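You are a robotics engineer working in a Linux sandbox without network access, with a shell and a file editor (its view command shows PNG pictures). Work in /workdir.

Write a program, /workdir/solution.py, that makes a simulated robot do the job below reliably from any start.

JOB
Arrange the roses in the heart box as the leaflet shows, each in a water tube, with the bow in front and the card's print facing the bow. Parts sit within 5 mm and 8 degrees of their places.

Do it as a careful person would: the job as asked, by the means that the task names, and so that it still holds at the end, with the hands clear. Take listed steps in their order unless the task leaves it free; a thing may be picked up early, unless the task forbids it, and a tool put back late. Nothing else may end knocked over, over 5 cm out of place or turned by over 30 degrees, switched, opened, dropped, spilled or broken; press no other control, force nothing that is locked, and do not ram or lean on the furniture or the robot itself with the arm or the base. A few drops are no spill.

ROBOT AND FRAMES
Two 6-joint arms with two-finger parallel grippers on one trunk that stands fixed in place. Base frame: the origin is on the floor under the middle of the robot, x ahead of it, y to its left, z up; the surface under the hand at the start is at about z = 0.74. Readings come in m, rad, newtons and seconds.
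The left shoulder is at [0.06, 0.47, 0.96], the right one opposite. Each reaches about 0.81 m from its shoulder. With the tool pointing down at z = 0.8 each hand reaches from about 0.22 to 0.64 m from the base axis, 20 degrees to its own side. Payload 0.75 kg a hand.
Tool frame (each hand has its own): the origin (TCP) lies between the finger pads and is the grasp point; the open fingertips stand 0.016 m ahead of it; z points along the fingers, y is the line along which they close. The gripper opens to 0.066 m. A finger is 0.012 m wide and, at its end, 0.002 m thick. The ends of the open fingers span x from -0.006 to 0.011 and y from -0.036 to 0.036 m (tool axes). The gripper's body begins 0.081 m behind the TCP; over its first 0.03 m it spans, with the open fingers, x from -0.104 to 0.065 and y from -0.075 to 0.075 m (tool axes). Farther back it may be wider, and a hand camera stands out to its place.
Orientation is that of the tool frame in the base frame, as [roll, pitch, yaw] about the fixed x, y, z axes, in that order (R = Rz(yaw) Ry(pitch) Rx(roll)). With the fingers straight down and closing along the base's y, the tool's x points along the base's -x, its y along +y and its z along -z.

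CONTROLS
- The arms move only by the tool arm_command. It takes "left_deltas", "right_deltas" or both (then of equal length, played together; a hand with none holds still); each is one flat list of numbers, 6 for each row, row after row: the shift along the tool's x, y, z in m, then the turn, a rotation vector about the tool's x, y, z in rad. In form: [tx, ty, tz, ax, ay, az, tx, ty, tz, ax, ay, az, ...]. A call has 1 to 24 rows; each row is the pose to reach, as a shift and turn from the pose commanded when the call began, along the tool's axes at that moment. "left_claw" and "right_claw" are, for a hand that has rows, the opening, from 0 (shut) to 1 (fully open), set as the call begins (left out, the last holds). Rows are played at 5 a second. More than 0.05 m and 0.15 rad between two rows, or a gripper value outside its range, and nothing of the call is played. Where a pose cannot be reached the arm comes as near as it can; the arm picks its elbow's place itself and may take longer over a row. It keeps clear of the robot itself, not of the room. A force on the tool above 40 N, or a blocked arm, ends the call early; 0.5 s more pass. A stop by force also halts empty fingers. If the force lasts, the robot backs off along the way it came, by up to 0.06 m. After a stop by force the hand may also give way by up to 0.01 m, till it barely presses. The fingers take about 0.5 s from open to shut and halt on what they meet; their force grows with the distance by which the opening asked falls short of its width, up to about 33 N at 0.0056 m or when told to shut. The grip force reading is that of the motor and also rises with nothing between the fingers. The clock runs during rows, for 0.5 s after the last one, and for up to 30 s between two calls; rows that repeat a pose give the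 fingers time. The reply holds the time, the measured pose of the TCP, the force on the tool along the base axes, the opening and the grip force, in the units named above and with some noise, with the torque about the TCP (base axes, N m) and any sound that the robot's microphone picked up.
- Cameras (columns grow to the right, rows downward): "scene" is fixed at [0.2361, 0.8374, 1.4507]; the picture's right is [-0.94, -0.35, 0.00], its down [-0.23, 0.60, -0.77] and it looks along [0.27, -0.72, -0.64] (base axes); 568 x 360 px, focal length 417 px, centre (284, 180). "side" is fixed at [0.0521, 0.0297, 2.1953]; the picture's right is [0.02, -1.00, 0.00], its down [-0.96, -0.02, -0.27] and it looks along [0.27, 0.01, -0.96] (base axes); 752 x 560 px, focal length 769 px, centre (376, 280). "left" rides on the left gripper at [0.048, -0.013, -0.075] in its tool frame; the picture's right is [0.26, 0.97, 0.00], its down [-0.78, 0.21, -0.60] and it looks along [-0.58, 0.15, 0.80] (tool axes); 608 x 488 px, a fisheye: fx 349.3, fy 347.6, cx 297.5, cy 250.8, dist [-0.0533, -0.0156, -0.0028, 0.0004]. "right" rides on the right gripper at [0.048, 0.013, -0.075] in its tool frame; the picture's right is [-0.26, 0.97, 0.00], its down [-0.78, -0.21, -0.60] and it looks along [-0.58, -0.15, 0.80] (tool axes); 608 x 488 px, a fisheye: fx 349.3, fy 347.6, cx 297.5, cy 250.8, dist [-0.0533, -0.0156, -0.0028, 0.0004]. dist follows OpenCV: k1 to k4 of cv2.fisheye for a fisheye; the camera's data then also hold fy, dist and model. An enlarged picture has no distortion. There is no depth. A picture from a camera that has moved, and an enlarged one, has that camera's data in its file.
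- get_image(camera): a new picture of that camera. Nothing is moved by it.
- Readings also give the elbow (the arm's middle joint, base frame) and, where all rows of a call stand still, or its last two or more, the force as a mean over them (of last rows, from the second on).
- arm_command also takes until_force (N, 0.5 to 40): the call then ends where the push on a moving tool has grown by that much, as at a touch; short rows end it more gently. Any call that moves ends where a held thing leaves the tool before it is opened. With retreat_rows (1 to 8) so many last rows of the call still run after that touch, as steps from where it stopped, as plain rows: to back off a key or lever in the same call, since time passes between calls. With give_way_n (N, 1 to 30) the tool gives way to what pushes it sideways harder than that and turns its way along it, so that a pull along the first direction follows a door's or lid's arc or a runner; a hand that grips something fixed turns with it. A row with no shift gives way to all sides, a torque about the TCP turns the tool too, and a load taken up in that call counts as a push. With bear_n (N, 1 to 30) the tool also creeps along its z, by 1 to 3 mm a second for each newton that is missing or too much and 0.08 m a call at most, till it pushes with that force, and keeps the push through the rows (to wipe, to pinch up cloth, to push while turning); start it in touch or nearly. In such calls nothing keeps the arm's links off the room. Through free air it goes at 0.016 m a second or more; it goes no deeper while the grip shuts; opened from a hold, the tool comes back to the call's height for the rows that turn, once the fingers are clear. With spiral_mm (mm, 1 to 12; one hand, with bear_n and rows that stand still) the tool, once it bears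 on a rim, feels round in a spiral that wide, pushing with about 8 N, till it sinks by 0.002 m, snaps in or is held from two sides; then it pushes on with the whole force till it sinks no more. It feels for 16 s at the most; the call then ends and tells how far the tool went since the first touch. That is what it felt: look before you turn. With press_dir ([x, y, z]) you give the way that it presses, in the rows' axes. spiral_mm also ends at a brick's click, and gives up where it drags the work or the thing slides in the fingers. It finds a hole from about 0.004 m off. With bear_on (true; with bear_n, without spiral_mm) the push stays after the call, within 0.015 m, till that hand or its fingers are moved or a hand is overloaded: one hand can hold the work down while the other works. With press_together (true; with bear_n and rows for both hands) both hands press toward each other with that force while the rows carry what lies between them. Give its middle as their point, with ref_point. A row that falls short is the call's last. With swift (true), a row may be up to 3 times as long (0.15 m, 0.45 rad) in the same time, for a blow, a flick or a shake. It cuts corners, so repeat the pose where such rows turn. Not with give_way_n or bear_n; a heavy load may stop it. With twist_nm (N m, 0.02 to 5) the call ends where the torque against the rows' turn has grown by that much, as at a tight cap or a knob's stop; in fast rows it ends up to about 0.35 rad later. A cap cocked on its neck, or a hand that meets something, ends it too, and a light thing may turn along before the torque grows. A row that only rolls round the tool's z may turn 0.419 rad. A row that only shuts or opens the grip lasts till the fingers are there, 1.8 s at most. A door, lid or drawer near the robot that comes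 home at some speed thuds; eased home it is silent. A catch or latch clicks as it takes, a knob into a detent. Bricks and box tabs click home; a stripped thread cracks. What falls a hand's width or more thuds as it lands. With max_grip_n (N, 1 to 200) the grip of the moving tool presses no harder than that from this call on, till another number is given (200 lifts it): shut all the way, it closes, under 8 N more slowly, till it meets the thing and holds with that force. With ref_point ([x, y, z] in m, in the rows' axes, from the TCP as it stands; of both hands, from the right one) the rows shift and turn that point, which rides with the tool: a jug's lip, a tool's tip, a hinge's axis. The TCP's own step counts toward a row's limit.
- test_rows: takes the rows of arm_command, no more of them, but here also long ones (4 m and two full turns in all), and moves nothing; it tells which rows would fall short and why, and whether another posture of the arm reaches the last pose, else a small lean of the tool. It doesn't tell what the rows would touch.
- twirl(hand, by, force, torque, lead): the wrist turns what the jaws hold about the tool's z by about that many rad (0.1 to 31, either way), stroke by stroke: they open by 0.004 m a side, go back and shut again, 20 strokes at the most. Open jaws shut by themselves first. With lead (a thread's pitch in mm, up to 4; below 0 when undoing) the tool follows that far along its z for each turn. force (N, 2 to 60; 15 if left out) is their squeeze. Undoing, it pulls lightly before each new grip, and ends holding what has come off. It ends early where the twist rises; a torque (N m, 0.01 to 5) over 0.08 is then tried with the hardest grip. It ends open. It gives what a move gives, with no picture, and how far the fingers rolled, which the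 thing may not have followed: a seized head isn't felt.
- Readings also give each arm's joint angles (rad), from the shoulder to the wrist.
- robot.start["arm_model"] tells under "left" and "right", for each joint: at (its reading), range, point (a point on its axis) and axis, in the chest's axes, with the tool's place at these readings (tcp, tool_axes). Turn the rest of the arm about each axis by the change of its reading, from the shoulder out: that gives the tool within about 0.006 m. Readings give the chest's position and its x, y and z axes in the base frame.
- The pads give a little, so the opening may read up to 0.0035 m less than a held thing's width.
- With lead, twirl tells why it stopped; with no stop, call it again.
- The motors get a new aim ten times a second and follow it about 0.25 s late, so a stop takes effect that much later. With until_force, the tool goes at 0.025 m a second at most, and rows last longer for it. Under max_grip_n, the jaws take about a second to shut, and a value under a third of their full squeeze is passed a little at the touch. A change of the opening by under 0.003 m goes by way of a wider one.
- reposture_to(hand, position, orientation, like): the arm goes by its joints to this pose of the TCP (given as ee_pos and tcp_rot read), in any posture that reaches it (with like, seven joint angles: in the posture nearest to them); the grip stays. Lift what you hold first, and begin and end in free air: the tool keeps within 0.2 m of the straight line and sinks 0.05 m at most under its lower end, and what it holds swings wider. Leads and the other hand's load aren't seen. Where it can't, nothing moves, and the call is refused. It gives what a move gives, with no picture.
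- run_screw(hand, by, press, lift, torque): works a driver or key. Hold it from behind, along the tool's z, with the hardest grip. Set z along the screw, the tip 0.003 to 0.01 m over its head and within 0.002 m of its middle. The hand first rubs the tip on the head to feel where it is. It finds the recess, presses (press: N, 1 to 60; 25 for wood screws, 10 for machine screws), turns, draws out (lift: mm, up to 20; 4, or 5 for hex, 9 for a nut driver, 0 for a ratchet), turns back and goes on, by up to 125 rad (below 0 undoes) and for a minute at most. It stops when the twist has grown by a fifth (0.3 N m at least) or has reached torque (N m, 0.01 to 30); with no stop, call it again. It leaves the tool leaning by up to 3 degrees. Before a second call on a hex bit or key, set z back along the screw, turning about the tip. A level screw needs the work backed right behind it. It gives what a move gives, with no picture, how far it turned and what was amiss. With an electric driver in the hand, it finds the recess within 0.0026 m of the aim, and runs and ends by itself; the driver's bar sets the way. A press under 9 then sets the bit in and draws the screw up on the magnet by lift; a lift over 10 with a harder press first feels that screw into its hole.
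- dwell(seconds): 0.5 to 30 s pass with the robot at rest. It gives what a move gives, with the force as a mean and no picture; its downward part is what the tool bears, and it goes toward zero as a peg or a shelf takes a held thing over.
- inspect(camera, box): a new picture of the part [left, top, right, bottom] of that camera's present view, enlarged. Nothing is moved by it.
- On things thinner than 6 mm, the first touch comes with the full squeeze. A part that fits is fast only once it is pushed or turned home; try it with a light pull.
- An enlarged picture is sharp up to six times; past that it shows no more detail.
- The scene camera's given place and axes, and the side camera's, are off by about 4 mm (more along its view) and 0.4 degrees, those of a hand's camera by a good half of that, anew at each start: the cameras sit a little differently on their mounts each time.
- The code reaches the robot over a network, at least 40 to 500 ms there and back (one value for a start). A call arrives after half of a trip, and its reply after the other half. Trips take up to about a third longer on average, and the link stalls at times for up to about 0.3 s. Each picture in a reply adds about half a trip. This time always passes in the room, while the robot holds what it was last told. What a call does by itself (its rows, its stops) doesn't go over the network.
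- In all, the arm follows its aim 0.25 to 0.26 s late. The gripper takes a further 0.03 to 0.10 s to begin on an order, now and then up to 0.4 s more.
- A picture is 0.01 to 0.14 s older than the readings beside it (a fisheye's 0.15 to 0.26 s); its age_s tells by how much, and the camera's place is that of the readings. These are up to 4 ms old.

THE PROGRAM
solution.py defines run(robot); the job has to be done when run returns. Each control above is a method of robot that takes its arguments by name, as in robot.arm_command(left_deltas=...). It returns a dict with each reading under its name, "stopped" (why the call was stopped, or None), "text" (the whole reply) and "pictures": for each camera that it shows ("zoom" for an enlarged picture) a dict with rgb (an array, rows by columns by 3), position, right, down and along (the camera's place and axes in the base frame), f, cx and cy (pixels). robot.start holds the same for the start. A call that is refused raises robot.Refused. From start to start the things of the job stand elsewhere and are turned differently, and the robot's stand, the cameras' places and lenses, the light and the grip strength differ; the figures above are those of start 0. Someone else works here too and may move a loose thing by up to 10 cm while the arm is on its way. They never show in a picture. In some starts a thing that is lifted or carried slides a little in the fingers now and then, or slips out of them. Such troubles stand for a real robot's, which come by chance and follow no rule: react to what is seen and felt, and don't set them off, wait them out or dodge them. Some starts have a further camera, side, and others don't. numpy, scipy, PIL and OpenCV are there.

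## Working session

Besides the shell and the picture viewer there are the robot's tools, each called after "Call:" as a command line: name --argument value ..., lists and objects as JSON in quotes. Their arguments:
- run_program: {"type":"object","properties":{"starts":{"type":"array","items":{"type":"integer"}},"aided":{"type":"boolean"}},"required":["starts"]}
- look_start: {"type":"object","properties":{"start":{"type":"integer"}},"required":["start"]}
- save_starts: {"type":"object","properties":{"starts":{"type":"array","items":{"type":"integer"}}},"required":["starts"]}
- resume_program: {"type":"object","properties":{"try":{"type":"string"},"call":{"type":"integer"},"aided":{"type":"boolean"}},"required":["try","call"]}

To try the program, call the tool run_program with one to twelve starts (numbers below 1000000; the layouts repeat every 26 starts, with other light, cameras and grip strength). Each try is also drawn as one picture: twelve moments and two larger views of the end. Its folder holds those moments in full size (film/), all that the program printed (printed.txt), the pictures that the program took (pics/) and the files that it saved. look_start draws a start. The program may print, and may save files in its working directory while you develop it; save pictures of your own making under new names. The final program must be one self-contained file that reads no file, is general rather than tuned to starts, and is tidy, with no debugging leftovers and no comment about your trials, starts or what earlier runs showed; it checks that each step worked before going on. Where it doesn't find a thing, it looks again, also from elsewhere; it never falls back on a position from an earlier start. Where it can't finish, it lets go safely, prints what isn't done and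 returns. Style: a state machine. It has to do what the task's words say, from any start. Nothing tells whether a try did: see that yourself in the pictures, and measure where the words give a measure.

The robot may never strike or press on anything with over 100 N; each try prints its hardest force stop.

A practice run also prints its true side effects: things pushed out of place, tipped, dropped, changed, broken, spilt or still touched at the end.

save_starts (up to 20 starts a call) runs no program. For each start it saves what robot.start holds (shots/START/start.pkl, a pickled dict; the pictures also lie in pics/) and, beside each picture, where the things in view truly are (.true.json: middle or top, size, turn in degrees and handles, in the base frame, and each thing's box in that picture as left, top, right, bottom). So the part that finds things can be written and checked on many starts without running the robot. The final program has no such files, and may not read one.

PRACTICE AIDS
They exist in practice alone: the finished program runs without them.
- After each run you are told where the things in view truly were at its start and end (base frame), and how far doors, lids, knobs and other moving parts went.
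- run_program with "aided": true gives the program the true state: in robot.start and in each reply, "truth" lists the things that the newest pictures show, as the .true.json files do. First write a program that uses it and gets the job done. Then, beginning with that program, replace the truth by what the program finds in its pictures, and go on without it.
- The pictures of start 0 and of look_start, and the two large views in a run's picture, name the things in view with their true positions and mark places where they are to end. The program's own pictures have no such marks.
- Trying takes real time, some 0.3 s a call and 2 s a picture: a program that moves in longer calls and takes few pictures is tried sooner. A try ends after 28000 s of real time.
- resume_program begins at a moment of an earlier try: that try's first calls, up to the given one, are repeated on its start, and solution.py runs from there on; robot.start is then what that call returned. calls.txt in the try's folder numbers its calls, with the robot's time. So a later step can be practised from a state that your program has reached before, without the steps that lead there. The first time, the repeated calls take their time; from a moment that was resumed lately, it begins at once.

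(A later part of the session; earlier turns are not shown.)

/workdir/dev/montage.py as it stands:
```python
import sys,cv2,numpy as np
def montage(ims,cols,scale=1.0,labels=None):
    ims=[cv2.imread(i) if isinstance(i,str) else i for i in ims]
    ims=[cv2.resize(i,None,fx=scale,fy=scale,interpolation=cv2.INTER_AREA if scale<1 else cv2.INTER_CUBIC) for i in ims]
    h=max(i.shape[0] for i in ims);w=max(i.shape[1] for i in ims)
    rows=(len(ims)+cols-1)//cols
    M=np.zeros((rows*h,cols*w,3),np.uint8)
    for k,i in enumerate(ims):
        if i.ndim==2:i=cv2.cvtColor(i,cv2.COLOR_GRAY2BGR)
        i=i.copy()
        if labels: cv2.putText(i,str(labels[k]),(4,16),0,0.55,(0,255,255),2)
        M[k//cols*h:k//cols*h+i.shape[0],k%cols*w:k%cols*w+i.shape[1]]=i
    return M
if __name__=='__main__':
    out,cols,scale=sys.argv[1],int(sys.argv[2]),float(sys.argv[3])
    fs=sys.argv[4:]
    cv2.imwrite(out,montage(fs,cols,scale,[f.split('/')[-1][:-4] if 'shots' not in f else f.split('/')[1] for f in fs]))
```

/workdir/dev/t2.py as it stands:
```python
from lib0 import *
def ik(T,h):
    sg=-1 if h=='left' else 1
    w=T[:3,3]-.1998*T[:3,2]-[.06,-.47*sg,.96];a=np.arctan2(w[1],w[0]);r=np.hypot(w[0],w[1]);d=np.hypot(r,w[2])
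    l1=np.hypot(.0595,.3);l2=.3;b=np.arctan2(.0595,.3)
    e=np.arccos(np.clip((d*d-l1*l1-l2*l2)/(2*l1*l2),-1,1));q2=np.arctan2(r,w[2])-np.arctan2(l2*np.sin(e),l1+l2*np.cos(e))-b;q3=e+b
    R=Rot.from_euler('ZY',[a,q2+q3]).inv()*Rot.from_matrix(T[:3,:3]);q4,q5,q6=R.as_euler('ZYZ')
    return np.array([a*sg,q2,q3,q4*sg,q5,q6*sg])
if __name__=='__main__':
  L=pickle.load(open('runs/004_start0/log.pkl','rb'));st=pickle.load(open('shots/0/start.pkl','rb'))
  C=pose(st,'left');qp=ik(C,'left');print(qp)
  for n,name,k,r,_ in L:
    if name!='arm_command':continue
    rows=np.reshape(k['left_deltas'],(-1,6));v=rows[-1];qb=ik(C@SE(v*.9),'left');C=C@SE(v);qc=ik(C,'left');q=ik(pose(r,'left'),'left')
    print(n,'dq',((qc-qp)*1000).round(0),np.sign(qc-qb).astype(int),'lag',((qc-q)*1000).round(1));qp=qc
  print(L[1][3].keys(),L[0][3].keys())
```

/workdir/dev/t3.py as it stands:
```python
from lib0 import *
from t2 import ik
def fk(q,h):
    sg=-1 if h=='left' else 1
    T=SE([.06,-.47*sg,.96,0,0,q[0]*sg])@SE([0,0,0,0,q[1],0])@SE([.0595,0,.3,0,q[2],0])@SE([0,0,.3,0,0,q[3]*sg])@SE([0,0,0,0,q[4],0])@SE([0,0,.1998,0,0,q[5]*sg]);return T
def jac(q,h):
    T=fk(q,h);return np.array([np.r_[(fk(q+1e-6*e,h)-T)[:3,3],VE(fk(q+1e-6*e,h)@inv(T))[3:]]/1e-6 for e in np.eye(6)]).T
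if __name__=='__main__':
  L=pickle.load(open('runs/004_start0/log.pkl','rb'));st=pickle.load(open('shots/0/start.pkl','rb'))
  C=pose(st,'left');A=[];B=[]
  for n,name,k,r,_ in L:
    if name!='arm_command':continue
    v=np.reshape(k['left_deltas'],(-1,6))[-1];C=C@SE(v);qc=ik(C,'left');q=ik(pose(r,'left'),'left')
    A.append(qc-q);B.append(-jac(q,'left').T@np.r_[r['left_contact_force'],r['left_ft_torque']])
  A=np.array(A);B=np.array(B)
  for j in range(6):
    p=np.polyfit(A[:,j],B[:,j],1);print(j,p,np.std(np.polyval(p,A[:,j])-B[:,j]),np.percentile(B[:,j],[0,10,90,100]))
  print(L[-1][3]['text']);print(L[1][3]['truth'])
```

```bash
cd /workdir && mkdir -p src && cat > src/a_geometry.py <<'E'
import numpy as np
import cv2
from scipy import ndimage
from scipy.optimize import least_squares
from scipy.spatial.transform import Rotation

MM = 1e-3
DEG = np.pi / 180
TABLE = 0.74
UP = np.array([0.0, 0.0, 1.0])
inv = np.linalg.inv
norm = np.linalg.norm


class Trouble(Exception):
    """A step did not come off."""


# ---------------------------------------------------------------- poses

def frame(shift=(0, 0, 0), turn=(0, 0, 0)):
    pose = np.eye(4)
    pose[:3, :3] = cv2.Rodrigues(np.array(turn, float))[0]
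    pose[:3, 3] = shift
    return pose


def twist(pose):
    return np.r_[pose[:3, 3], Rotation.from_matrix(pose[:3, :3]).as_rotvec()]


def flat(x, y, yaw=0.0, z=TABLE):
    return frame((x, y, z), (0, 0, yaw))


def carry(pose, points):
    return np.asarray(points) @ pose[:3, :3].T + pose[:3, 3]


def shifted(pose, shift):
    return frame(shift) @ pose


def at_height(pose, z):
    return shifted(pose, UP * (z - pose[2, 3]))


def heading(vector):
    return np.arctan2(vector[1], vector[0])


def wrap(angle, period=2 * np.pi):
    return (angle + period / 2) % period - period / 2


def unit(vector):
    return vector / (norm(vector, axis=-1, keepdims=True) + 1e-12)


def swing(start, end):
    """The smallest turn that takes one direction to another."""
    axis = np.cross(start, end)
    return unit(axis) * np.arctan2(norm(axis), np.dot(start, end))


def tool_pose(point, yaw=0.0, tilt=0.0):
    """Fingers down, the camera facing `yaw`, the fingertips swung that way by `tilt`."""
    return frame(point, (0, 0, yaw)) @ frame(turn=(0, np.pi - tilt, 0))


E
cat > dev/arm0.py <<'E'
UPPER, OFFSET, FORE, HAND = 0.3, 0.0595, 0.3, 0.1998
class Arm:
    def __init__(self, robot, name):
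        self.robot, self.name = robot, name
        self.shoulder = np.add(robot.start["chest position"], robot.start["arm_model"][name]["point"][1])
        self.take(robot.start)
        self.command = self.read.copy()
        self.lag = np.array([[-3, -18, -9, -3, -5, -4], [3, 4, 9, 3, 4, 4]]) * 1e-3
        self.base, self.tip = np.eye(4), np.eye(4)
    def take(self, reply):
        self.read = frame(reply[self.name + "_ee_pos"], Rotation.from_euler("xyz", reply[self.name + "_tcp_rot"]).as_rotvec())
        self.gap = reply[self.name + "_finger_gap"]; self.force=reply[self.name+'_contact_force']
    @property
    def pose(self):
        return self.base @ self.read @ self.tip
    def joints(self, pose):
        wrist = pose[:3, 3] - HAND * pose[:3, 2] - self.shoulder
        upper, crook = np.hypot(UPPER, OFFSET), np.arctan2(OFFSET, UPPER)
        bend = np.arccos(np.clip((wrist @ wrist - upper ** 2 - FORE ** 2) / (2 * upper * FORE), -1, 1))
        lift = np.arctan2(norm(wrist[:2]), wrist[2]) - np.arctan2(FORE * np.sin(bend), upper + FORE * np.cos(bend))
        arm = Rotation.from_euler("ZY", [heading(wrist), lift + bend])
        return np.r_[heading(wrist), lift - crook, bend + crook, (arm.inv() * Rotation.from_matrix(pose[:3, :3])).as_euler("ZYZ")]
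    def forward(self, q):
        return (frame(self.shoulder, (0, 0, q[0])) @ frame(turn=(0, q[1], 0)) @ frame((OFFSET, 0, UPPER), (0, q[2], 0))
                @ frame((0, 0, FORE), (0, 0, q[3])) @ frame(turn=(0, q[4], 0)) @ frame((0, 0, HAND), (0, 0, q[5])))
    def line(self, start, end, speed, last):
        qa, qb = self.joints(start), self.joints(end)
        turn=max(abs(qb - qa)[3:].max(), norm(twist(inv(start) @ end)[3:]))
        count = max(norm((end - start)[:3, 3]) / (0.2 * speed), turn / 0.12, 0.01)
        parts = list(np.linspace(0, 1, int(np.ceil(count)) + 1)[1:])
        span=max(norm((end - start)[:3, 3]),turn*.2)
        if last and span/len(parts)>8*MM: parts.insert(-1,1-3*MM/span)
        for t in parts:
            pose = self.forward(qa + t * (qb - qa))
            pose = frame(turn=swing(pose[:3, 2], (start + t * (end - start))[:3, 2])) @ pose
            pose[:3, 3] = (start + t * (end - start))[:3, 3]
            yield pose
    def play(self, poses, claw=None, **options):
        if claw is not None: options[self.name + "_claw"] = claw
        for i in range(0,len(poses),24):
            rows = np.array([twist(inv(self.command) @ pose) for pose in poses[i:i+24]])
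            reply = self.robot.arm_command(**{self.name + "_deltas": rows.ravel().tolist()}, **options)
            self.take(reply); self.command = poses[i:i+24][-1]
            if reply['stopped']:
                print('STOP',reply['stopped']);self.command=self.read.copy();break
        return reply
    def move(self, *targets, speed=0.2, claw=None, free=True, **options):
        path = [self.read]
        for i,target in enumerate(targets):
            path += list(self.line(path[-1], inv(self.base) @ target @ inv(self.tip), speed, i==len(targets)-1))
        q = [self.joints(pose) for pose in path]
        aim = self.joints(self.command); rest=q[0].copy(); way = np.zeros(6); poses = []; turned=rest.copy()
        for goal in q[1:]:
            step = goal - rest
            moves = (abs(step) > 1e-3)|(step*way>0)
            turned=np.where(moves&(np.sign(step)!=way),rest,turned)
            way = np.where(moves, np.sign(step), way); rest=np.where(moves,goal,rest)
            aim = np.where(moves, goal + np.where(way > 0, self.lag[1], self.lag[0]), aim)
            poses.append(self.forward(aim))
        reply=self.play(poses, claw, **options)
        now=self.joints(self.read);lag=aim-now
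        self.dbg=(way,lag,now-q[-1])
        if free and not reply['stopped']:
            for j in np.flatnonzero(way):
                side=int(way[j]>0);miss=np.clip(lag[j]-self.lag[side,j],-.01,.01)
                self.lag[side,j]+=.6*miss;self.lag[1-side,j]+=.15*miss
        return reply
    def err(self,T): return np.r_[(self.pose-T)[:3,3]*1e3,twist(self.pose@inv(T))[3:]/DEG].round(1)
    def settle(self,T,tol=1*MM,n=3):
        for _ in range(n):
            if norm((self.pose-T)[:3,3])<tol:break
            self.move(T,speed=.03)
    def grip(self,claw,rows=3,**o): return self.play([self.command]*rows,claw,**o)
np.set_printoptions(suppress=True,linewidth=150)
E
cat src/a_geometry.py dev/arm0.py > solution.py; cat >> solution.py <<'E'
def run(robot):
    L=Arm(robot,'left');R=Arm(robot,'right');rng=np.random.default_rng(0)
    for a,p in ((L,(.5,.3,.93)),(L,(.33,.12,.93)),(R,(.5,-.25,.95))):
        T=tool_pose(p,0,10*DEG);a.move(T);print('big',a.err(T));e1=[];e2=[];e3=[]
        for i in range(4):
            G=shifted(T,rng.uniform(-.005,.005,3));a.move(G,speed=.05);e1.append(a.err(G)[:3])
            G=shifted(G,rng.uniform(-.002,.002,3)*[1,1,0]);a.move(G,speed=.05);e2.append(a.err(G)[:3])
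            G=shifted(G,-UP*.012);a.move(G,speed=.02);e3.append(a.err(G)[:3])
        print(np.c_[e1,e2,e3]);print((a.lag*1e3).round(1))
    for a in (L,R):
        for c in (0,.5,1):
            a.grip(c);robot.get_image(camera=a.name);print(a.gap)
E
```

```text
(no output)
```

Call:
run_program --starts '[0,1,2,3]'

```text
start 0: the program ran to its end; ended at 60 s after 51 calls; force stops 0; side effects: none; picture: runs/005_start0/film.png
truly, at the start (base frame, m): heart box middle [0.541, 0.025, 0.783], turned -86.0 degrees; tube insert middle [0.587, 0.368, 0.765], turned -77.0 degrees; capped water tube middle [0.328, 0.103, 0.785], turned -86.0 degrees; short red rose middle [0.54, -0.278, 0.81], turned -101.0 degrees; capped water tube middle [0.331, 0.055, 0.785], turned -86.0 degrees; short pink rose middle [0.476, -0.186, 0.81], turned -54.0 degrees; capped water tube middle [0.334, 0.008, 0.785], turned -86.0 degrees; short pink rose middle [0.618, -0.294, 0.81], turned -7.0 degrees; capped water tube middle [0.337, -0.04, 0.785], turned -86.0 degrees; short white rose middle [0.447, -0.342, 0.81], turned 40.0 degrees; capped water tube middle [0.376, 0.107, 0.785], turned -86.0 degrees; short red rose middle [0.526, -0.357, 0.81], turned 87.0 degrees; capped water tube middle [0.379, 0.059, 0.785], turned -86.0 degrees; short red rose middle [0.463, -0.263, 0.81], turned 134.0 degrees; capped water tube middle [0.382, 0.011, 0.785], turned -86.0 degrees; short red rose middle [0.604, -0.373, 0.81], turned -179.0 degrees
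truly, at the end (base frame, m): heart box middle [0.541, 0.025, 0.783], turned -86.0 degrees; tube insert middle [0.587, 0.368, 0.765], turned -77.0 degrees; capped water tube middle [0.328, 0.103, 0.785], turned -86.0 degrees; short red rose middle [0.54, -0.278, 0.81], turned -101.0 degrees; capped water tube middle [0.331, 0.055, 0.785], turned -86.0 degrees; short pink rose middle [0.476, -0.186, 0.81], turned -54.0 degrees; capped water tube middle [0.334, 0.008, 0.785], turned -86.0 degrees; short pink rose middle [0.618, -0.294, 0.81], turned -7.0 degrees; capped water tube middle [0.337, -0.04, 0.785], turned -86.0 degrees; short white rose middle [0.447, -0.342, 0.81], turned 40.0 degrees; capped water tube middle [0.376, 0.107, 0.785], turned -86.0 degrees; short red rose middle [0.526, -0.357, 0.81], turned 87.0 degrees; capped water tube middle [0.379, 0.059, 0.785], turned -86.0 degrees; short red rose middle [0.463, -0.263, 0.81], turned 134.0 degrees; capped water tube middle [0.382, 0.011, 0.785], turned -86.0 degrees; short red rose middle [0.604, -0.373, 0.81], turned -179.0 degrees
big [-3.8  0.5 -2.7 -0.3  0.6  0.2]
[[-1.  -0.9 -0.8  1.5  0.4 -1.   0.6  0.3  0.9]
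 [-0.2 -1.5 -0.1  0.7  0.4  0.5  0.7  0.4  0.9]
 [-1.   0.3 -1.2  0.2 -0.3  0.5 -0.3  0.5  0.8]
 [-0.6  0.7 -0.2  0.  -0.4  0.7  0.  -0.5 -0.5]]
[[ -4.8 -18.2 -13.    7.   -0.4  -8.1]
 [ -1.1   7.4   4.6  18.5   3.2  -4.7]]
big [ 2.5 -0.9  2.   0.  -1.2 -0.4]
[[ 0.2 -0.9  0.   0.7  0.4  0.5  1.3  0.7  1.8]
 [ 0.1  0.2  0.  -0.5 -1.1  0.8  1.   0.   0.4]
 [ 0.6 -0.3  0.9 -0.6 -0.5  0.7  0.6 -0.2  0.5]
 [ 0.9  0.5 -0.3 -0.8  0.4 -0.3 -0.6  1.2  1.7]]
[[ -2.5 -16.1  -7.5  -0.8  -3.3  -0.1]
 [  0.6  11.5   6.8   4.1   1.2   4.7]]
big [ 0.3 -1.   0.4  0.2 -0.1  0. ]
[[-1.4  1.1 -2.8  0.1 -0.4  0.   0.2 -0.1  0.9]
 [-0.6  0.9 -0.5  1.  -0.3  1.6  0.3 -0.6  0.3]
 [-0.2  0.7 -0.2 -0.3  0.6  1.7  0.5 -0.5 -0.3]
 [ 0.   0.4 -0.8  0.9  0.5 -0.4 -0.9 -0.1 -0.2]]
[[ -0.7 -21.8  -5.5  -8.9   1.7  -0.1]
 [  2.    7.6   4.1  -3.2   0.7  -0.6]]
0.0
0.033
0.0659
0.0
0.033
0.0659

start 1: the program ran to its end; ended at 65 s after 51 calls; force stops 0; side effects: none; picture: runs/005_start1/film.png
truly, at the start (base frame, m): heart box middle [0.581, 0.094, 0.783], turned -96.0 degrees; tube insert middle [0.537, 0.408, 0.765], turned 1.0 degrees; capped water tube middle [0.332, 0.154, 0.785], turned -93.0 degrees; short red rose middle [0.558, -0.17, 0.81], turned -91.0 degrees; capped water tube middle [0.33, 0.106, 0.785], turned -93.0 degrees; short pink rose middle [0.479, -0.089, 0.81], turned -44.0 degrees; capped water tube middle [0.327, 0.058, 0.785], turned -93.0 degrees; short pink rose middle [0.637, -0.172, 0.81], turned 3.0 degrees; capped water tube middle [0.325, 0.01, 0.785], turned -93.0 degrees; short white rose middle [0.477, -0.248, 0.81], turned 50.0 degrees; capped water tube middle [0.38, 0.151, 0.785], turned -93.0 degrees; short red rose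 middle [0.557, -0.25, 0.81], turned 97.0 degrees; capped water tube middle [0.378, 0.103, 0.785], turned -93.0 degrees; short red rose middle [0.479, -0.168, 0.81], turned 144.0 degrees; capped water tube middle [0.375, 0.055, 0.785], turned -93.0 degrees; short red rose middle [0.636, -0.253, 0.81], turned -169.0 degrees
truly, at the end (base frame, m): heart box middle [0.581, 0.094, 0.783], turned -96.0 degrees; tube insert middle [0.537, 0.408, 0.765], turned 1.0 degrees; capped water tube middle [0.332, 0.154, 0.785], turned -93.0 degrees; short red rose middle [0.558, -0.17, 0.81], turned -91.0 degrees; capped water tube middle [0.33, 0.106, 0.785], turned -93.0 degrees; short pink rose middle [0.479, -0.089, 0.81], turned -44.0 degrees; capped water tube middle [0.327, 0.058, 0.785], turned -93.0 degrees; short pink rose middle [0.637, -0.172, 0.81], turned 3.0 degrees; capped water tube middle [0.325, 0.01, 0.785], turned -93.0 degrees; short white rose middle [0.477, -0.248, 0.81], turned 50.0 degrees; capped water tube middle [0.38, 0.151, 0.785], turned -93.0 degrees; short red rose middle [0.557, -0.25, 0.81], turned 97.0 degrees; capped water tube middle [0.378, 0.103, 0.785], turned -93.0 degrees; short red rose middle [0.479, -0.168, 0.81], turned 144.0 degrees; capped water tube middle [0.375, 0.055, 0.785], turned -93.0 degrees; short red rose middle [0.636, -0.253, 0.81], turned -169.0 degrees
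big [-0.6  0.3  0.7 -0.2  0.1 -0. ]
[[-0.4  0.2  0.3 -0.5 -1.  -2.3 -0.8 -0.8 -0.8]
 [-0.1 -1.3 -0.2  1.7 -0.9  2.9 -0.1  0.8  0.7]
 [-0.3  0.1 -1.7 -0.8 -1.6  0.1  0.6 -0.3  0.9]
 [ 0.7 -0.2 -0.4 -0.6 -0.2  0.1 -0.4  0.8  0.7]]
[[ -4.7 -21.4  -5.2   6.7  -7.   -7. ]
 [  1.5   3.6  10.1  11.9  -0.2  -4.4]]
big [ 1.1  1.   0.8 -0.  -0.8 -0.2]
[[ 0.9  0.6  0.4  0.6  0.4  0.7  0.5 -0.2 -1.2]
 [ 0.2 -0.7  1.8 -0.7 -0.8 -1.1  0.4  0.8  0.6]
 [-0.5 -0.4  1.  -0.6 -0.2  0.2  1.3  0.5  0.4]
 [ 0.3 -0.3 -0.5 -0.7  0.1 -0.4  0.3  0.6  0.3]]
[[ -2.5 -18.1  -7.6  -2.6  -3.2   0. ]
 [  2.8   7.2   7.6   2.9   2.9   2.3]]
big [-0.8 -0.5  0.   0.3  0.3 -0. ]
[[-1.2 -0.  -2.9 -0.5 -0.4 -0.7  0.2  0.5  0.8]
 [ 1.  -1.5 -1.4 -1.4  1.7  1.  -0.  -0.4 -0.1]
 [-0.1 -0.4 -0.9  0.2 -0.1  0.6 -0.4  1.3  0.5]
 [ 0.8 -0.5 -0.2  0.7  0.1  0.  -0.2 -0.1  0.5]]
[[  0.7 -20.8 -11.7 -15.9  -3.4   6.3]
 [  5.    5.5   5.5  -8.8   4.6   9.9]]
0.0
0.033
0.0659
0.0
0.033
0.0659

start 2: the program ran to its end; ended at 55 s after 51 calls; force stops 0; side effects: none; picture: runs/005_start2/film.png
truly, at the start (base frame, m): heart box middle [0.501, 0.163, 0.783], turned -106.0 degrees; tube insert middle [0.513, 0.523, 0.765], turned -177.0 degrees; capped water tube middle [0.255, 0.189, 0.785], turned -88.0 degrees; short red rose middle [0.51, -0.138, 0.81], turned -64.0 degrees; capped water tube middle [0.257, 0.141, 0.785], turned -88.0 degrees; short pink rose middle [0.403, -0.104, 0.81], turned -17.0 degrees; capped water tube middle [0.258, 0.093, 0.785], turned -88.0 degrees; short pink rose middle [0.582, -0.104, 0.81], turned 30.0 degrees; capped water tube middle [0.259, 0.045, 0.785], turned -88.0 degrees; short white rose middle [0.475, -0.245, 0.81], turned 77.0 degrees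; capped water tube middle [0.303, 0.19, 0.785], turned -88.0 degrees; short red rose middle [0.547, -0.209, 0.81], turned 124.0 degrees; capped water tube middle [0.305, 0.142, 0.785], turned -88.0 degrees; short red rose middle [0.439, -0.173, 0.81], turned 172.0 degrees; capped water tube middle [0.306, 0.094, 0.785], turned -88.0 degrees; short red rose middle [0.618, -0.175, 0.81], turned -142.0 degrees
truly, at the end (base frame, m): heart box middle [0.501, 0.163, 0.783], turned -106.0 degrees; tube insert middle [0.513, 0.523, 0.765], turned -177.0 degrees; capped water tube middle [0.255, 0.189, 0.785], turned -88.0 degrees; short red rose middle [0.51, -0.138, 0.81], turned -64.0 degrees; capped water tube middle [0.257, 0.141, 0.785], turned -88.0 degrees; short pink rose middle [0.403, -0.104, 0.81], turned -17.0 degrees; capped water tube middle [0.258, 0.093, 0.785], turned -88.0 degrees; short pink rose middle [0.582, -0.104, 0.81], turned 30.0 degrees; capped water tube middle [0.259, 0.045, 0.785], turned -88.0 degrees; short white rose middle [0.475, -0.245, 0.81], turned 77.0 degrees; capped water tube middle [0.303, 0.19, 0.785], turned -88.0 degrees; short red rose middle [0.547, -0.209, 0.81], turned 124.0 degrees; capped water tube middle [0.305, 0.142, 0.785], turned -88.0 degrees; short red rose middle [0.439, -0.173, 0.81], turned 172.0 degrees; capped water tube middle [0.306, 0.094, 0.785], turned -88.0 degrees; short red rose middle [0.618, -0.175, 0.81], turned -142.0 degrees
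big [ 1.2  0.   1.2 -0.  -0.2 -0.1]
[[-0.3 -0.2  0.1  0.2 -0.4 -1.7 -1.4  1.4  0.4]
 [-1.4 -0.6 -0.3  0.7  0.3 -0.5 -0.2 -0.6 -0.3]
 [ 0.6 -0.2  2.5  0.3 -1.4  0.4  0.4  1.   0.2]
 [ 0.9 -0.9  0.  -0.4 -0.5 -0.6 -1.5  0.8 -1.3]]
[[ -1.1 -24.2  -3.1  -0.5  -4.6  -0.7]
 [  3.    6.5   9.3   2.3  -3.9   2.7]]
big [ 1.5  1.2 -2.3  0.4 -0.3 -0. ]
[[ 1.2 -0.1  0.8  0.2 -0.6  1.7 -0.7  0.9 -0.2]
 [-1.2 -0.1  0.4  1.3  0.4 -1.4  0.5  0.4 -0.1]
 [-1.2 -1.3 -0.5 -0.4 -0.5  0.6 -0.3  0.4 -0.4]
 [ 0.9  0.4 -1.2  0.1  0.   0.3 -1.2 -0.4  1.3]]
[[ -1.2 -23.1  -6.2 -12.6  -6.8  -0.7]
 [  4.7   3.1   7.6  -6.9   3.    4.5]]
big [-0.2 -0.3 -1.   0.4  0.4 -0. ]
[[-0.6 -0.2 -0.5 -0.8 -0.8  1.4 -0.6  0.4  1.5]
 [-2.   1.4 -1.7  0.8 -0.7  0.3  1.2 -0.8  1.1]
 [-2.2 -0.1 -1.9 -2.   0.2 -0.7  0.6 -1.  -0.1]
 [ 1.6 -0.4  1.2 -1.1  0.7  0.8  0.3  0.9  0.3]]
[[  0.6 -15.9 -12.7 -13.6  -0.1   4.3]
 [  4.6  11.2   2.6  -5.7   3.9   6.9]]
0.0
0.0331
0.0661
0.0
0.0331
0.0661

start 3: the program ran to its end; ended at 61 s after 51 calls; force stops 0; side effects: none; picture: runs/005_start3/film.png
truly, at the start (base frame, m): heart box middle [0.552, 0.072, 0.783], turned -93.0 degrees; tube insert middle [0.605, 0.363, 0.765], turned -90.0 degrees; capped water tube middle [0.32, 0.153, 0.785], turned -86.0 degrees; short red rose middle [0.569, -0.203, 0.81], turned -83.0 degrees; capped water tube middle [0.323, 0.105, 0.785], turned -86.0 degrees; short pink rose middle [0.479, -0.136, 0.81], turned -36.0 degrees; capped water tube middle [0.326, 0.057, 0.785], turned -86.0 degrees; short pink rose middle [0.648, -0.194, 0.81], turned 11.0 degrees; capped water tube middle [0.329, 0.009, 0.785], turned -86.0 degrees; short white rose middle [0.501, -0.293, 0.81], turned 58.0 degrees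; capped water tube middle [0.368, 0.156, 0.785], turned -86.0 degrees; short red rose middle [0.58, -0.283, 0.81], turned 105.0 degrees; capped water tube middle [0.371, 0.108, 0.785], turned -86.0 degrees; short red rose middle [0.491, -0.213, 0.81], turned 152.0 degrees; capped water tube middle [0.374, 0.06, 0.785], turned -86.0 degrees; short red rose middle [0.659, -0.274, 0.81], turned -161.0 degrees
truly, at the end (base frame, m): heart box middle [0.552, 0.072, 0.783], turned -93.0 degrees; tube insert middle [0.605, 0.363, 0.765], turned -90.0 degrees; capped water tube middle [0.32, 0.153, 0.785], turned -86.0 degrees; short red rose middle [0.569, -0.203, 0.81], turned -83.0 degrees; capped water tube middle [0.323, 0.105, 0.785], turned -86.0 degrees; short pink rose middle [0.479, -0.136, 0.81], turned -36.0 degrees; capped water tube middle [0.326, 0.057, 0.785], turned -86.0 degrees; short pink rose middle [0.648, -0.194, 0.81], turned 11.0 degrees; capped water tube middle [0.329, 0.009, 0.785], turned -86.0 degrees; short white rose middle [0.501, -0.293, 0.81], turned 58.0 degrees; capped water tube middle [0.368, 0.156, 0.785], turned -86.0 degrees; short red rose middle [0.58, -0.283, 0.81], turned 105.0 degrees; capped water tube middle [0.371, 0.108, 0.785], turned -86.0 degrees; short red rose middle [0.491, -0.213, 0.81], turned 152.0 degrees; capped water tube middle [0.374, 0.06, 0.785], turned -86.0 degrees; short red rose middle [0.659, -0.274, 0.81], turned -161.0 degrees
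big [-0.1 -0.6  1.4  0.2  0.2 -0.3]
[[-0.7 -0.3  0.7 -0.3  0.6 -2.9  0.5 -0.1 -0. ]
 [ 0.6 -0.7 -0.1  1.1 -0.3  3.7 -0.2  0.5 -0. ]
 [-2.1  1.2 -1.1 -0.8 -0.3 -0.4 -0.6 -1.3  1.6]
 [-0.9 -0.2 -1.5 -0.3  0.2 -0.4 -0.1 -0.5 -1.2]]
[[ -3.9 -21.3  -9.4   1.   -9.3  -4.7]
 [  2.6   4.3  10.4   4.3   1.2  -1.3]]
big [ 0.9 -1.   0.6 -0.2 -0.6 -0.4]
[[ 1.2  0.1  0.5  1.1 -0.3  1.3 -0.9  0.3 -1.3]
 [-0.6 -0.2  0.1  0.8  0.   0.9  1.1  0.8  0.3]
 [-0.6  0.   1.2 -0.6  0.1  0.3  0.1  0.2 -0.1]
 [-1.  -1.3 -1.2 -1.   0.6 -0.7  0.1  0.1  2.1]]
[[ -0.7 -20.7  -6.6  -9.6  -2.5   0.1]
 [  4.3   7.1   3.7  -5.3  -1.3   5.5]]
big [ 0.4 -1.1 -3.1 -0.9  0.1  0.2]
[[ 0.3 -2.2 -6.4 -1.4 -1.3 -4.6  0.1 -0.8 -0.7]
 [ 0.4  0.1 -1.7  0.2  0.9  1.5 -0.6 -0.6  0.1]
 [ 1.5 -1.2 -1.9 -0.2  1.1 -0.7  0.5 -0.9  0.1]
 [-0.3  0.9  0.1  1.4 -0.5  1.1 -0.6 -0.4 -0.3]]
[[ -3.6 -31.5 -10.   14.4  -6.1 -10.3]
 [  0.6  -2.    6.1  22.9   2.4  -3.7]]
0.0
0.033
0.066
0.0
0.033
0.066
```

```bash
cd /workdir; for d in $(ls -d runs/* | tail -4); do cat $d/printed.txt | head -21; done
```

```text
big [-3.8  0.5 -2.7 -0.3  0.6  0.2]
[[-1.  -0.9 -0.8  1.5  0.4 -1.   0.6  0.3  0.9]
 [-0.2 -1.5 -0.1  0.7  0.4  0.5  0.7  0.4  0.9]
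 [-1.   0.3 -1.2  0.2 -0.3  0.5 -0.3  0.5  0.8]
 [-0.6  0.7 -0.2  0.  -0.4  0.7  0.  -0.5 -0.5]]
[[ -4.8 -18.2 -13.    7.   -0.4  -8.1]
 [ -1.1   7.4   4.6  18.5   3.2  -4.7]]
big [ 2.5 -0.9  2.   0.  -1.2 -0.4]
[[ 0.2 -0.9  0.   0.7  0.4  0.5  1.3  0.7  1.8]
 [ 0.1  0.2  0.  -0.5 -1.1  0.8  1.   0.   0.4]
 [ 0.6 -0.3  0.9 -0.6 -0.5  0.7  0.6 -0.2  0.5]
 [ 0.9  0.5 -0.3 -0.8  0.4 -0.3 -0.6  1.2  1.7]]
[[ -2.5 -16.1  -7.5  -0.8  -3.3  -0.1]
 [  0.6  11.5   6.8   4.1   1.2   4.7]]
big [ 0.3 -1.   0.4  0.2 -0.1  0. ]
[[-1.4  1.1 -2.8  0.1 -0.4  0.   0.2 -0.1  0.9]
 [-0.6  0.9 -0.5  1.  -0.3  1.6  0.3 -0.6  0.3]
 [-0.2  0.7 -0.2 -0.3  0.6  1.7  0.5 -0.5 -0.3]
 [ 0.   0.4 -0.8  0.9  0.5 -0.4 -0.9 -0.1 -0.2]]
[[ -0.7 -21.8  -5.5  -8.9   1.7  -0.1]
 [  2.    7.6   4.1  -3.2   0.7  -0.6]]
big [-0.6  0.3  0.7 -0.2  0.1 -0. ]
[[-0.4  0.2  0.3 -0.5 -1.  -2.3 -0.8 -0.8 -0.8]
 [-0.1 -1.3 -0.2  1.7 -0.9  2.9 -0.1  0.8  0.7]
 [-0.3  0.1 -1.7 -0.8 -1.6  0.1  0.6 -0.3  0.9]
 [ 0.7 -0.2 -0.4 -0.6 -0.2  0.1 -0.4  0.8  0.7]]
[[ -4.7 -21.4  -5.2   6.7  -7.   -7. ]
 [  1.5   3.6  10.1  11.9  -0.2  -4.4]]
big [ 1.1  1.   0.8 -0.  -0.8 -0.2]
[[ 0.9  0.6  0.4  0.6  0.4  0.7  0.5 -0.2 -1.2]
 [ 0.2 -0.7  1.8 -0.7 -0.8 -1.1  0.4  0.8  0.6]
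 [-0.5 -0.4  1.  -0.6 -0.2  0.2  1.3  0.5  0.4]
 [ 0.3 -0.3 -0.5 -0.7  0.1 -0.4  0.3  0.6  0.3]]
[[ -2.5 -18.1  -7.6  -2.6  -3.2   0. ]
 [  2.8   7.2   7.6   2.9   2.9   2.3]]
big [-0.8 -0.5  0.   0.3  0.3 -0. ]
[[-1.2 -0.  -2.9 -0.5 -0.4 -0.7  0.2  0.5  0.8]
 [ 1.  -1.5 -1.4 -1.4  1.7  1.  -0.  -0.4 -0.1]
 [-0.1 -0.4 -0.9  0.2 -0.1  0.6 -0.4  1.3  0.5]
 [ 0.8 -0.5 -0.2  0.7  0.1  0.  -0.2 -0.1  0.5]]
[[  0.7 -20.8 -11.7 -15.9  -3.4   6.3]
 [  5.    5.5   5.5  -8.8   4.6   9.9]]
big [ 1.2  0.   1.2 -0.  -0.2 -0.1]
[[-0.3 -0.2  0.1  0.2 -0.4 -1.7 -1.4  1.4  0.4]
 [-1.4 -0.6 -0.3  0.7  0.3 -0.5 -0.2 -0.6 -0.3]
 [ 0.6 -0.2  2.5  0.3 -1.4  0.4  0.4  1.   0.2]
 [ 0.9 -0.9  0.  -0.4 -0.5 -0.6 -1.5  0.8 -1.3]]
[[ -1.1 -24.2  -3.1  -0.5  -4.6  -0.7]
 [  3.    6.5   9.3   2.3  -3.9   2.7]]
big [ 1.5  1.2 -2.3  0.4 -0.3 -0. ]
[[ 1.2 -0.1  0.8  0.2 -0.6  1.7 -0.7  0.9 -0.2]
 [-1.2 -0.1  0.4  1.3  0.4 -1.4  0.5  0.4 -0.1]
 [-1.2 -1.3 -0.5 -0.4 -0.5  0.6 -0.3  0.4 -0.4]
 [ 0.9  0.4 -1.2  0.1  0.   0.3 -1.2 -0.4  1.3]]
[[ -1.2 -23.1  -6.2 -12.6  -6.8  -0.7]
 [  4.7   3.1   7.6  -6.9   3.    4.5]]
big [-0.2 -0.3 -1.   0.4  0.4 -0. ]
[[-0.6 -0.2 -0.5 -0.8 -0.8  1.4 -0.6  0.4  1.5]
 [-2.   1.4 -1.7  0.8 -0.7  0.3  1.2 -0.8  1.1]
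 [-2.2 -0.1 -1.9 -2.   0.2 -0.7  0.6 -1.  -0.1]
 [ 1.6 -0.4  1.2 -1.1  0.7  0.8  0.3  0.9  0.3]]
[[  0.6 -15.9 -12.7 -13.6  -0.1   4.3]
 [  4.6  11.2   2.6  -5.7   3.9   6.9]]
big [-0.1 -0.6  1.4  0.2  0.2 -0.3]
[[-0.7 -0.3  0.7 -0.3  0.6 -2.9  0.5 -0.1 -0. ]
 [ 0.6 -0.7 -0.1  1.1 -0.3  3.7 -0.2  0.5 -0. ]
 [-2.1  1.2 -1.1 -0.8 -0.3 -0.4 -0.6 -1.3  1.6]
 [-0.9 -0.2 -1.5 -0.3  0.2 -0.4 -0.1 -0.5 -1.2]]
[[ -3.9 -21.3  -9.4   1.   -9.3  -4.7]
 [  2.6   4.3  10.4   4.3   1.2  -1.3]]
big [ 0.9 -1.   0.6 -0.2 -0.6 -0.4]
[[ 1.2  0.1  0.5  1.1 -0.3  1.3 -0.9  0.3 -1.3]
 [-0.6 -0.2  0.1  0.8  0.   0.9  1.1  0.8  0.3]
 [-0.6  0.   1.2 -0.6  0.1  0.3  0.1  0.2 -0.1]
 [-1.  -1.3 -1.2 -1.   0.6 -0.7  0.1  0.1  2.1]]
[[ -0.7 -20.7  -6.6  -9.6  -2.5   0.1]
 [  4.3   7.1   3.7  -5.3  -1.3   5.5]]
big [ 0.4 -1.1 -3.1 -0.9  0.1  0.2]
[[ 0.3 -2.2 -6.4 -1.4 -1.3 -4.6  0.1 -0.8 -0.7]
 [ 0.4  0.1 -1.7  0.2  0.9  1.5 -0.6 -0.6  0.1]
 [ 1.5 -1.2 -1.9 -0.2  1.1 -0.7  0.5 -0.9  0.1]
 [-0.3  0.9  0.1  1.4 -0.5  1.1 -0.6 -0.4 -0.3]]
[[ -3.6 -31.5 -10.   14.4  -6.1 -10.3]
 [  0.6  -2.    6.1  22.9   2.4  -3.7]]
```

```bash
cd /workdir
cat > dev/t5.py <<'E'
from t3 import *
L=pickle.load(open('runs/004_start0/log.pkl','rb'));st=pickle.load(open('shots/0/start.pkl','rb'))
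for mode in (0,1):
  C=pose(st,'left');M=C.copy();A=[]
  for n,name,k,r,_ in L:
    if name!='arm_command':continue
    v=np.reshape(k['left_deltas'],(-1,6))[-1]
    R=(M if mode else C)[:3,:3].copy();C=C.copy();C[:3,3]+=R@v[:3];C[:3,:3]=Rot.from_rotvec(R@v[3:]).as_matrix()@C[:3,:3]
    M=pose(r,'left');A.append(ik(C,'left')-ik(M,'left'))
  A=np.array(A)*1e3;print(mode,A[:18].mean(0),A[:18].std(0),A[19:].min(0),A[19:].max(0))
E
python3 dev/t5.py
```

```text
0 [  0.5525  -5.7618  -1.398  -10.4002  -0.762    5.2244] [ 3.1016 12.0469  9.994   7.7076  6.0028  7.4037] [ -2.1782 -19.7325 -11.4036 -15.0152  -8.244    2.3705] [ 7.1451  6.1285 10.5716 -8.2436  5.268  12.2174]
1 [ -7.9781 -14.1848   5.8995   9.4174  -6.3551  -7.9152] [10.5547 13.9843 13.7389 23.7929 13.7981 21.5581] [-19.3716 -31.2221  -5.5068  22.4256 -21.8662 -27.7632] [-10.4789  -5.6505  16.3563  29.2284  -8.4572 -18.8179]
```

```bash
cd /workdir && cat >> dev/arm0.py <<'E'
import builtins
_f=open('log.txt','w')
def print(*a): builtins.print(*a,file=_f,flush=True)
def mount(robot,a):
    d=robot.start['pictures'][a.name];C=np.eye(4);C[:3,:3]=np.array([d['right'],d['down'],d['along']]).T;C[:3,3]=d['position']
    return inv(a.read)@C
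def zoom(robot,a,P,rad):
    p=carry(inv(a.pose@a.X),P);r=norm(p[:2]);t=np.arctan2(r,p[2]);u=p[:2]/r*t*(1-.0533*t*t)*349+[297,251];w=rad/norm(p)*349
    b=np.clip([u[0]-w,u[1]-w,u[0]+w,u[1]+w],0,[608,488,608,488])
    return robot.inspect(camera=a.name,box=[int(x) for x in b])
def aimcam(a,P,yaw,tilt,dist,off=0):
    T=tool_pose((0,0,0),yaw*DEG,tilt*DEG);C=T@a.X;d=C[:3,:3]@unit(np.array([0,off,1.]));return shifted(T,np.array(P)-d*dist-C[:3,3])
E
cat src/a_geometry.py dev/arm0.py > solution.py; cat >> solution.py <<'E'
def run(robot):
    L=Arm(robot,'left');R=Arm(robot,'right')
    for a in (L,R): a.X=mount(robot,a)
    L.base=frame((.007,.002,0));L.tip=frame((0,0,0),np.array([.1,.35,-2.6])*DEG)
    def shot(a,P,rad):
        robot.get_image(camera=a.name);zoom(robot,a,P,rad)
    P=(.325,.28,.83)
    for yaw,tilt,d,off in ((0,20,.24,-.2),(-45,20,.24,-.2),(-90,20,.26,-.2),(0,-10,.22,-.4)):
        L.move(aimcam(L,P,yaw,tilt,d,off));shot(L,P,.085)
    P=(.355,.033,.785)
    for yaw,tilt,d,off in ((0,20,.22,-.2),(-60,10,.24,-.2)):
        T=aimcam(L,P,yaw,tilt,d,off);L.move(at_height(L.pose,.97),at_height(T,.97),T);shot(L,P,.11)
    T=tool_pose((.376,.107,.816),-45*DEG,8*DEG)
    L.move(at_height(L.pose,.92),at_height(T,.92),at_height(T,.86),claw=.55);L.settle(at_height(T,.86));robot.get_image(camera='left')
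    L.move(T,speed=.05);L.settle(T);robot.get_image(camera='left');r=L.grip(0);print(r['text']);robot.get_image(camera='left')
    L.move(at_height(T,.86),speed=.05);print(L.err(at_height(T,.86)));L.move(at_height(T,.93));shot(L,L.pose[:3,3]-UP*.03,.04)
    S=carry(flat(.587,.368,-77.45*DEG),[0,-.0344,0]);T=tool_pose(S+[0,0,.04+.068+.008],0,8*DEG)
    L.move(at_height(T,.98),T);L.settle(T);robot.get_image(camera='left')
    for k in range(1,7):
        G=shifted(T,-UP*.009*k);L.move(G,speed=.02,free=False);print('ins',G[2,3],L.err(G),L.force)
    robot.get_image(camera='left');L.grip(.55);L.move(at_height(T,.9));r=robot.get_image(camera='left');print([t for t in r['truth'] if t['centre'][1]>.2])
    L.move(at_height(T,.98))
    P=(.53,-.28,.83)
    for yaw,tilt,d,off in ((0,25,.28,-.2),(40,0,.26,-.4)):
        R.move(aimcam(R,P,yaw,tilt,d,off));shot(R,P,.14)
    P=(.447,-.342,.83);R.move(aimcam(R,P,20,45,.19,0));shot(R,P,.07);R.move(at_height(R.pose,.95))
    P=(.335,-.165,.775)
    for yaw,tilt,d,off in ((0,20,.2,-.2),(70,20,.2,-.2),(0,-5,.2,-.45)):
        R.move(aimcam(R,P,yaw,tilt,d,off));shot(R,P,.06)
    P=(.355,.033,.8)
    for yaw,tilt,d,off in ((0,0,.2,-.4),(60,0,.2,-.4),(100,10,.22,-.3)):
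        R.move(aimcam(R,P,yaw,tilt,d,off));robot.get_image(camera='right')
    R.move(tool_pose((.35,-.25,.98)))
    W=carry(flat(.541,.025,-86*DEG),[-.115,.04,0]);T=tool_pose(W+[0,0,.075],4*DEG,0)
    L.move(at_height(T,.92),at_height(T,.86),claw=.6);L.move(T,speed=.05);L.grip(0);print('wall',L.gap);robot.get_image(camera='left')
    G=shifted(T,[0,.075,0]);L.move(G,speed=.04);print(L.err(G));L.grip(.6);L.move(at_height(G,.93));r=robot.get_image(camera='left');print(r['truth'][0])
    robot.get_image(camera='side')
    T=tool_pose((.35,.15,.772),0,0);L.move(at_height(T,.93),claw=0);L.move(T,speed=.08);L.settle(T)
    for k in range(1,5):
        G=shifted(T,[0,-.008*k,0]);L.move(G,speed=.02,free=False);print('push',L.err(G),L.force)
    L.move(T,at_height(T,.95),speed=.08);robot.get_image(camera='side')
E
```

```text
(no output)
```

Call:
run_program --starts '[0]' --aided true

```text
start 0: the program crashed; ended at 59 s after 45 calls; force stops 0; side effects: none; picture: runs/006_start0/film.png
truly, at the start (base frame, m): heart box middle [0.541, 0.025, 0.783], turned -86.0 degrees; tube insert middle [0.587, 0.368, 0.765], turned -77.0 degrees; capped water tube middle [0.328, 0.103, 0.785], turned -86.0 degrees; short red rose middle [0.54, -0.278, 0.81], turned -101.0 degrees; capped water tube middle [0.331, 0.055, 0.785], turned -86.0 degrees; short pink rose middle [0.476, -0.186, 0.81], turned -54.0 degrees; capped water tube middle [0.334, 0.008, 0.785], turned -86.0 degrees; short pink rose middle [0.618, -0.294, 0.81], turned -7.0 degrees; capped water tube middle [0.337, -0.04, 0.785], turned -86.0 degrees; short white rose middle [0.447, -0.342, 0.81], turned 40.0 degrees; capped water tube middle [0.376, 0.107, 0.785], turned -86.0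 degrees; short red rose middle [0.526, -0.357, 0.81], turned 87.0 degrees; capped water tube middle [0.379, 0.059, 0.785], turned -86.0 degrees; short red rose middle [0.463, -0.263, 0.81], turned 134.0 degrees; capped water tube middle [0.382, 0.011, 0.785], turned -86.0 degrees; short red rose middle [0.604, -0.373, 0.81], turned -179.0 degrees
truly, at the end (base frame, m): heart box middle [0.541, 0.025, 0.783], turned -86.0 degrees; tube insert middle [0.597, 0.365, 0.765], turned -77.0 degrees; capped water tube middle [0.328, 0.103, 0.785], turned -86.0 degrees; short red rose middle [0.54, -0.278, 0.81], turned -101.0 degrees; capped water tube middle [0.331, 0.056, 0.785], turned -86.0 degrees; short pink rose middle [0.476, -0.186, 0.81], turned -54.0 degrees; capped water tube middle [0.334, 0.008, 0.785], turned -86.0 degrees; short pink rose middle [0.618, -0.294, 0.81], turned -7.0 degrees; capped water tube middle [0.337, -0.04, 0.785], turned -86.0 degrees; short white rose middle [0.447, -0.342, 0.81], turned 40.0 degrees; capped water tube middle [0.557, 0.356, 0.78], turned -32.0 degrees; short red rose middle [0.526, -0.357, 0.81], turned 87.0 degrees; capped water tube middle [0.379, 0.059, 0.785], turned -86.0 degrees; short red rose middle [0.463, -0.263, 0.81], turned 134.0 degrees; capped water tube middle [0.382, 0.011, 0.785], turned -86.0 degrees; short red rose middle [0.604, -0.373, 0.81], turned -179.0 degrees
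Traceback (most recent call last):
  File "solution.py", line 177, in run
    robot.get_image(camera='left');L.grip(.55);L.move(at_height(T,.9));r=robot.get_image(camera='left');print([t for t in r['truth'] if t['centre'][1]>.2])
                                               ~~~~~~^^^^^^^^^^^^^^^^^
  File "solution.py", line 130, in move
    reply=self.play(poses, claw, **options)
  File "solution.py", line 112, in play
    reply = self.robot.arm_command(**{self.name + "_deltas": rows.ravel().tolist()}, **options)
Refused: row 1 steps farther than a row can; nothing moved
```

```bash
cd /workdir; d=$(ls -d runs/* | tail -1); cat $d/log.txt | grep -v '^right_\|^chest'; python3 dev/montage.py out/a.png 4 0.8 $d/pics/*zoom.png; ls $d/pics/*.png | xargs -n1 basename | tr '\n' ' '
```

```text
time: 35.5
left_ee_pos: [0.3695, 0.1046, 0.8167]
left_tcp_rot: [3.135, 0.145, 2.316]
left_contact_force: [-2.2, 2.3, 0.3]
left_mean force: [-1.86, 2.25, -0.59]
left_ft_torque: [0.07, 0.01, -0.05]
left_finger_gap: 0.0164
left_finger_force: 32.9
left_joint angles: [0.874, 0.539, 0.0, 1.646, -0.017, 0.813, 0.059]
left_elbow: [0.1918, 0.3129, 1.1869]
left joints allow a turn about the tool's z of: [3.142, -2.967]
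[-0.2  0.1 -6.7  0.3  0.4 -0.1]
ins 0.847 [ 0.1 -0.2  1.1 -0.   0.1  0.2] [-2.2, 1.1, 6.7]
ins 0.838 [ 3.6 -1.1  9.9 -0.1 -0.8  0. ] [0.0, 1.1, 14.8]
ins 0.829 [ 7.  -2.2 18.3 -0.4 -2.1 -0.4] [-1.6, 1.0, 21.8]
ins 0.82 [11.1 -2.7 27.  -1.1 -3.3  0.1] [-3.2, 2.3, 28.2]
ins 0.8109999999999999 [ 9.7 -3.9 19.6 -0.8 -2.5  0.3] [-0.6, -0.8, 18.9]
ins 0.802 [11.  -4.2 25.9 -0.9 -3.1  0.3] [-6.3, 1.8, 25.4]
000_left.png 000_right.png 000_scene.png 000_side.png 002_left.png 003_zoom.png 006_left.png 007_zoom.png 009_left.png 010_zoom.png 013_left.png 014_zoom.png 016_left.png 017_zoom.png 020_left.png 021_zoom.png 025_left.png 030_left.png 032_left.png 036_left.png 037_zoom.png 042_left.png 051_left.png 
```

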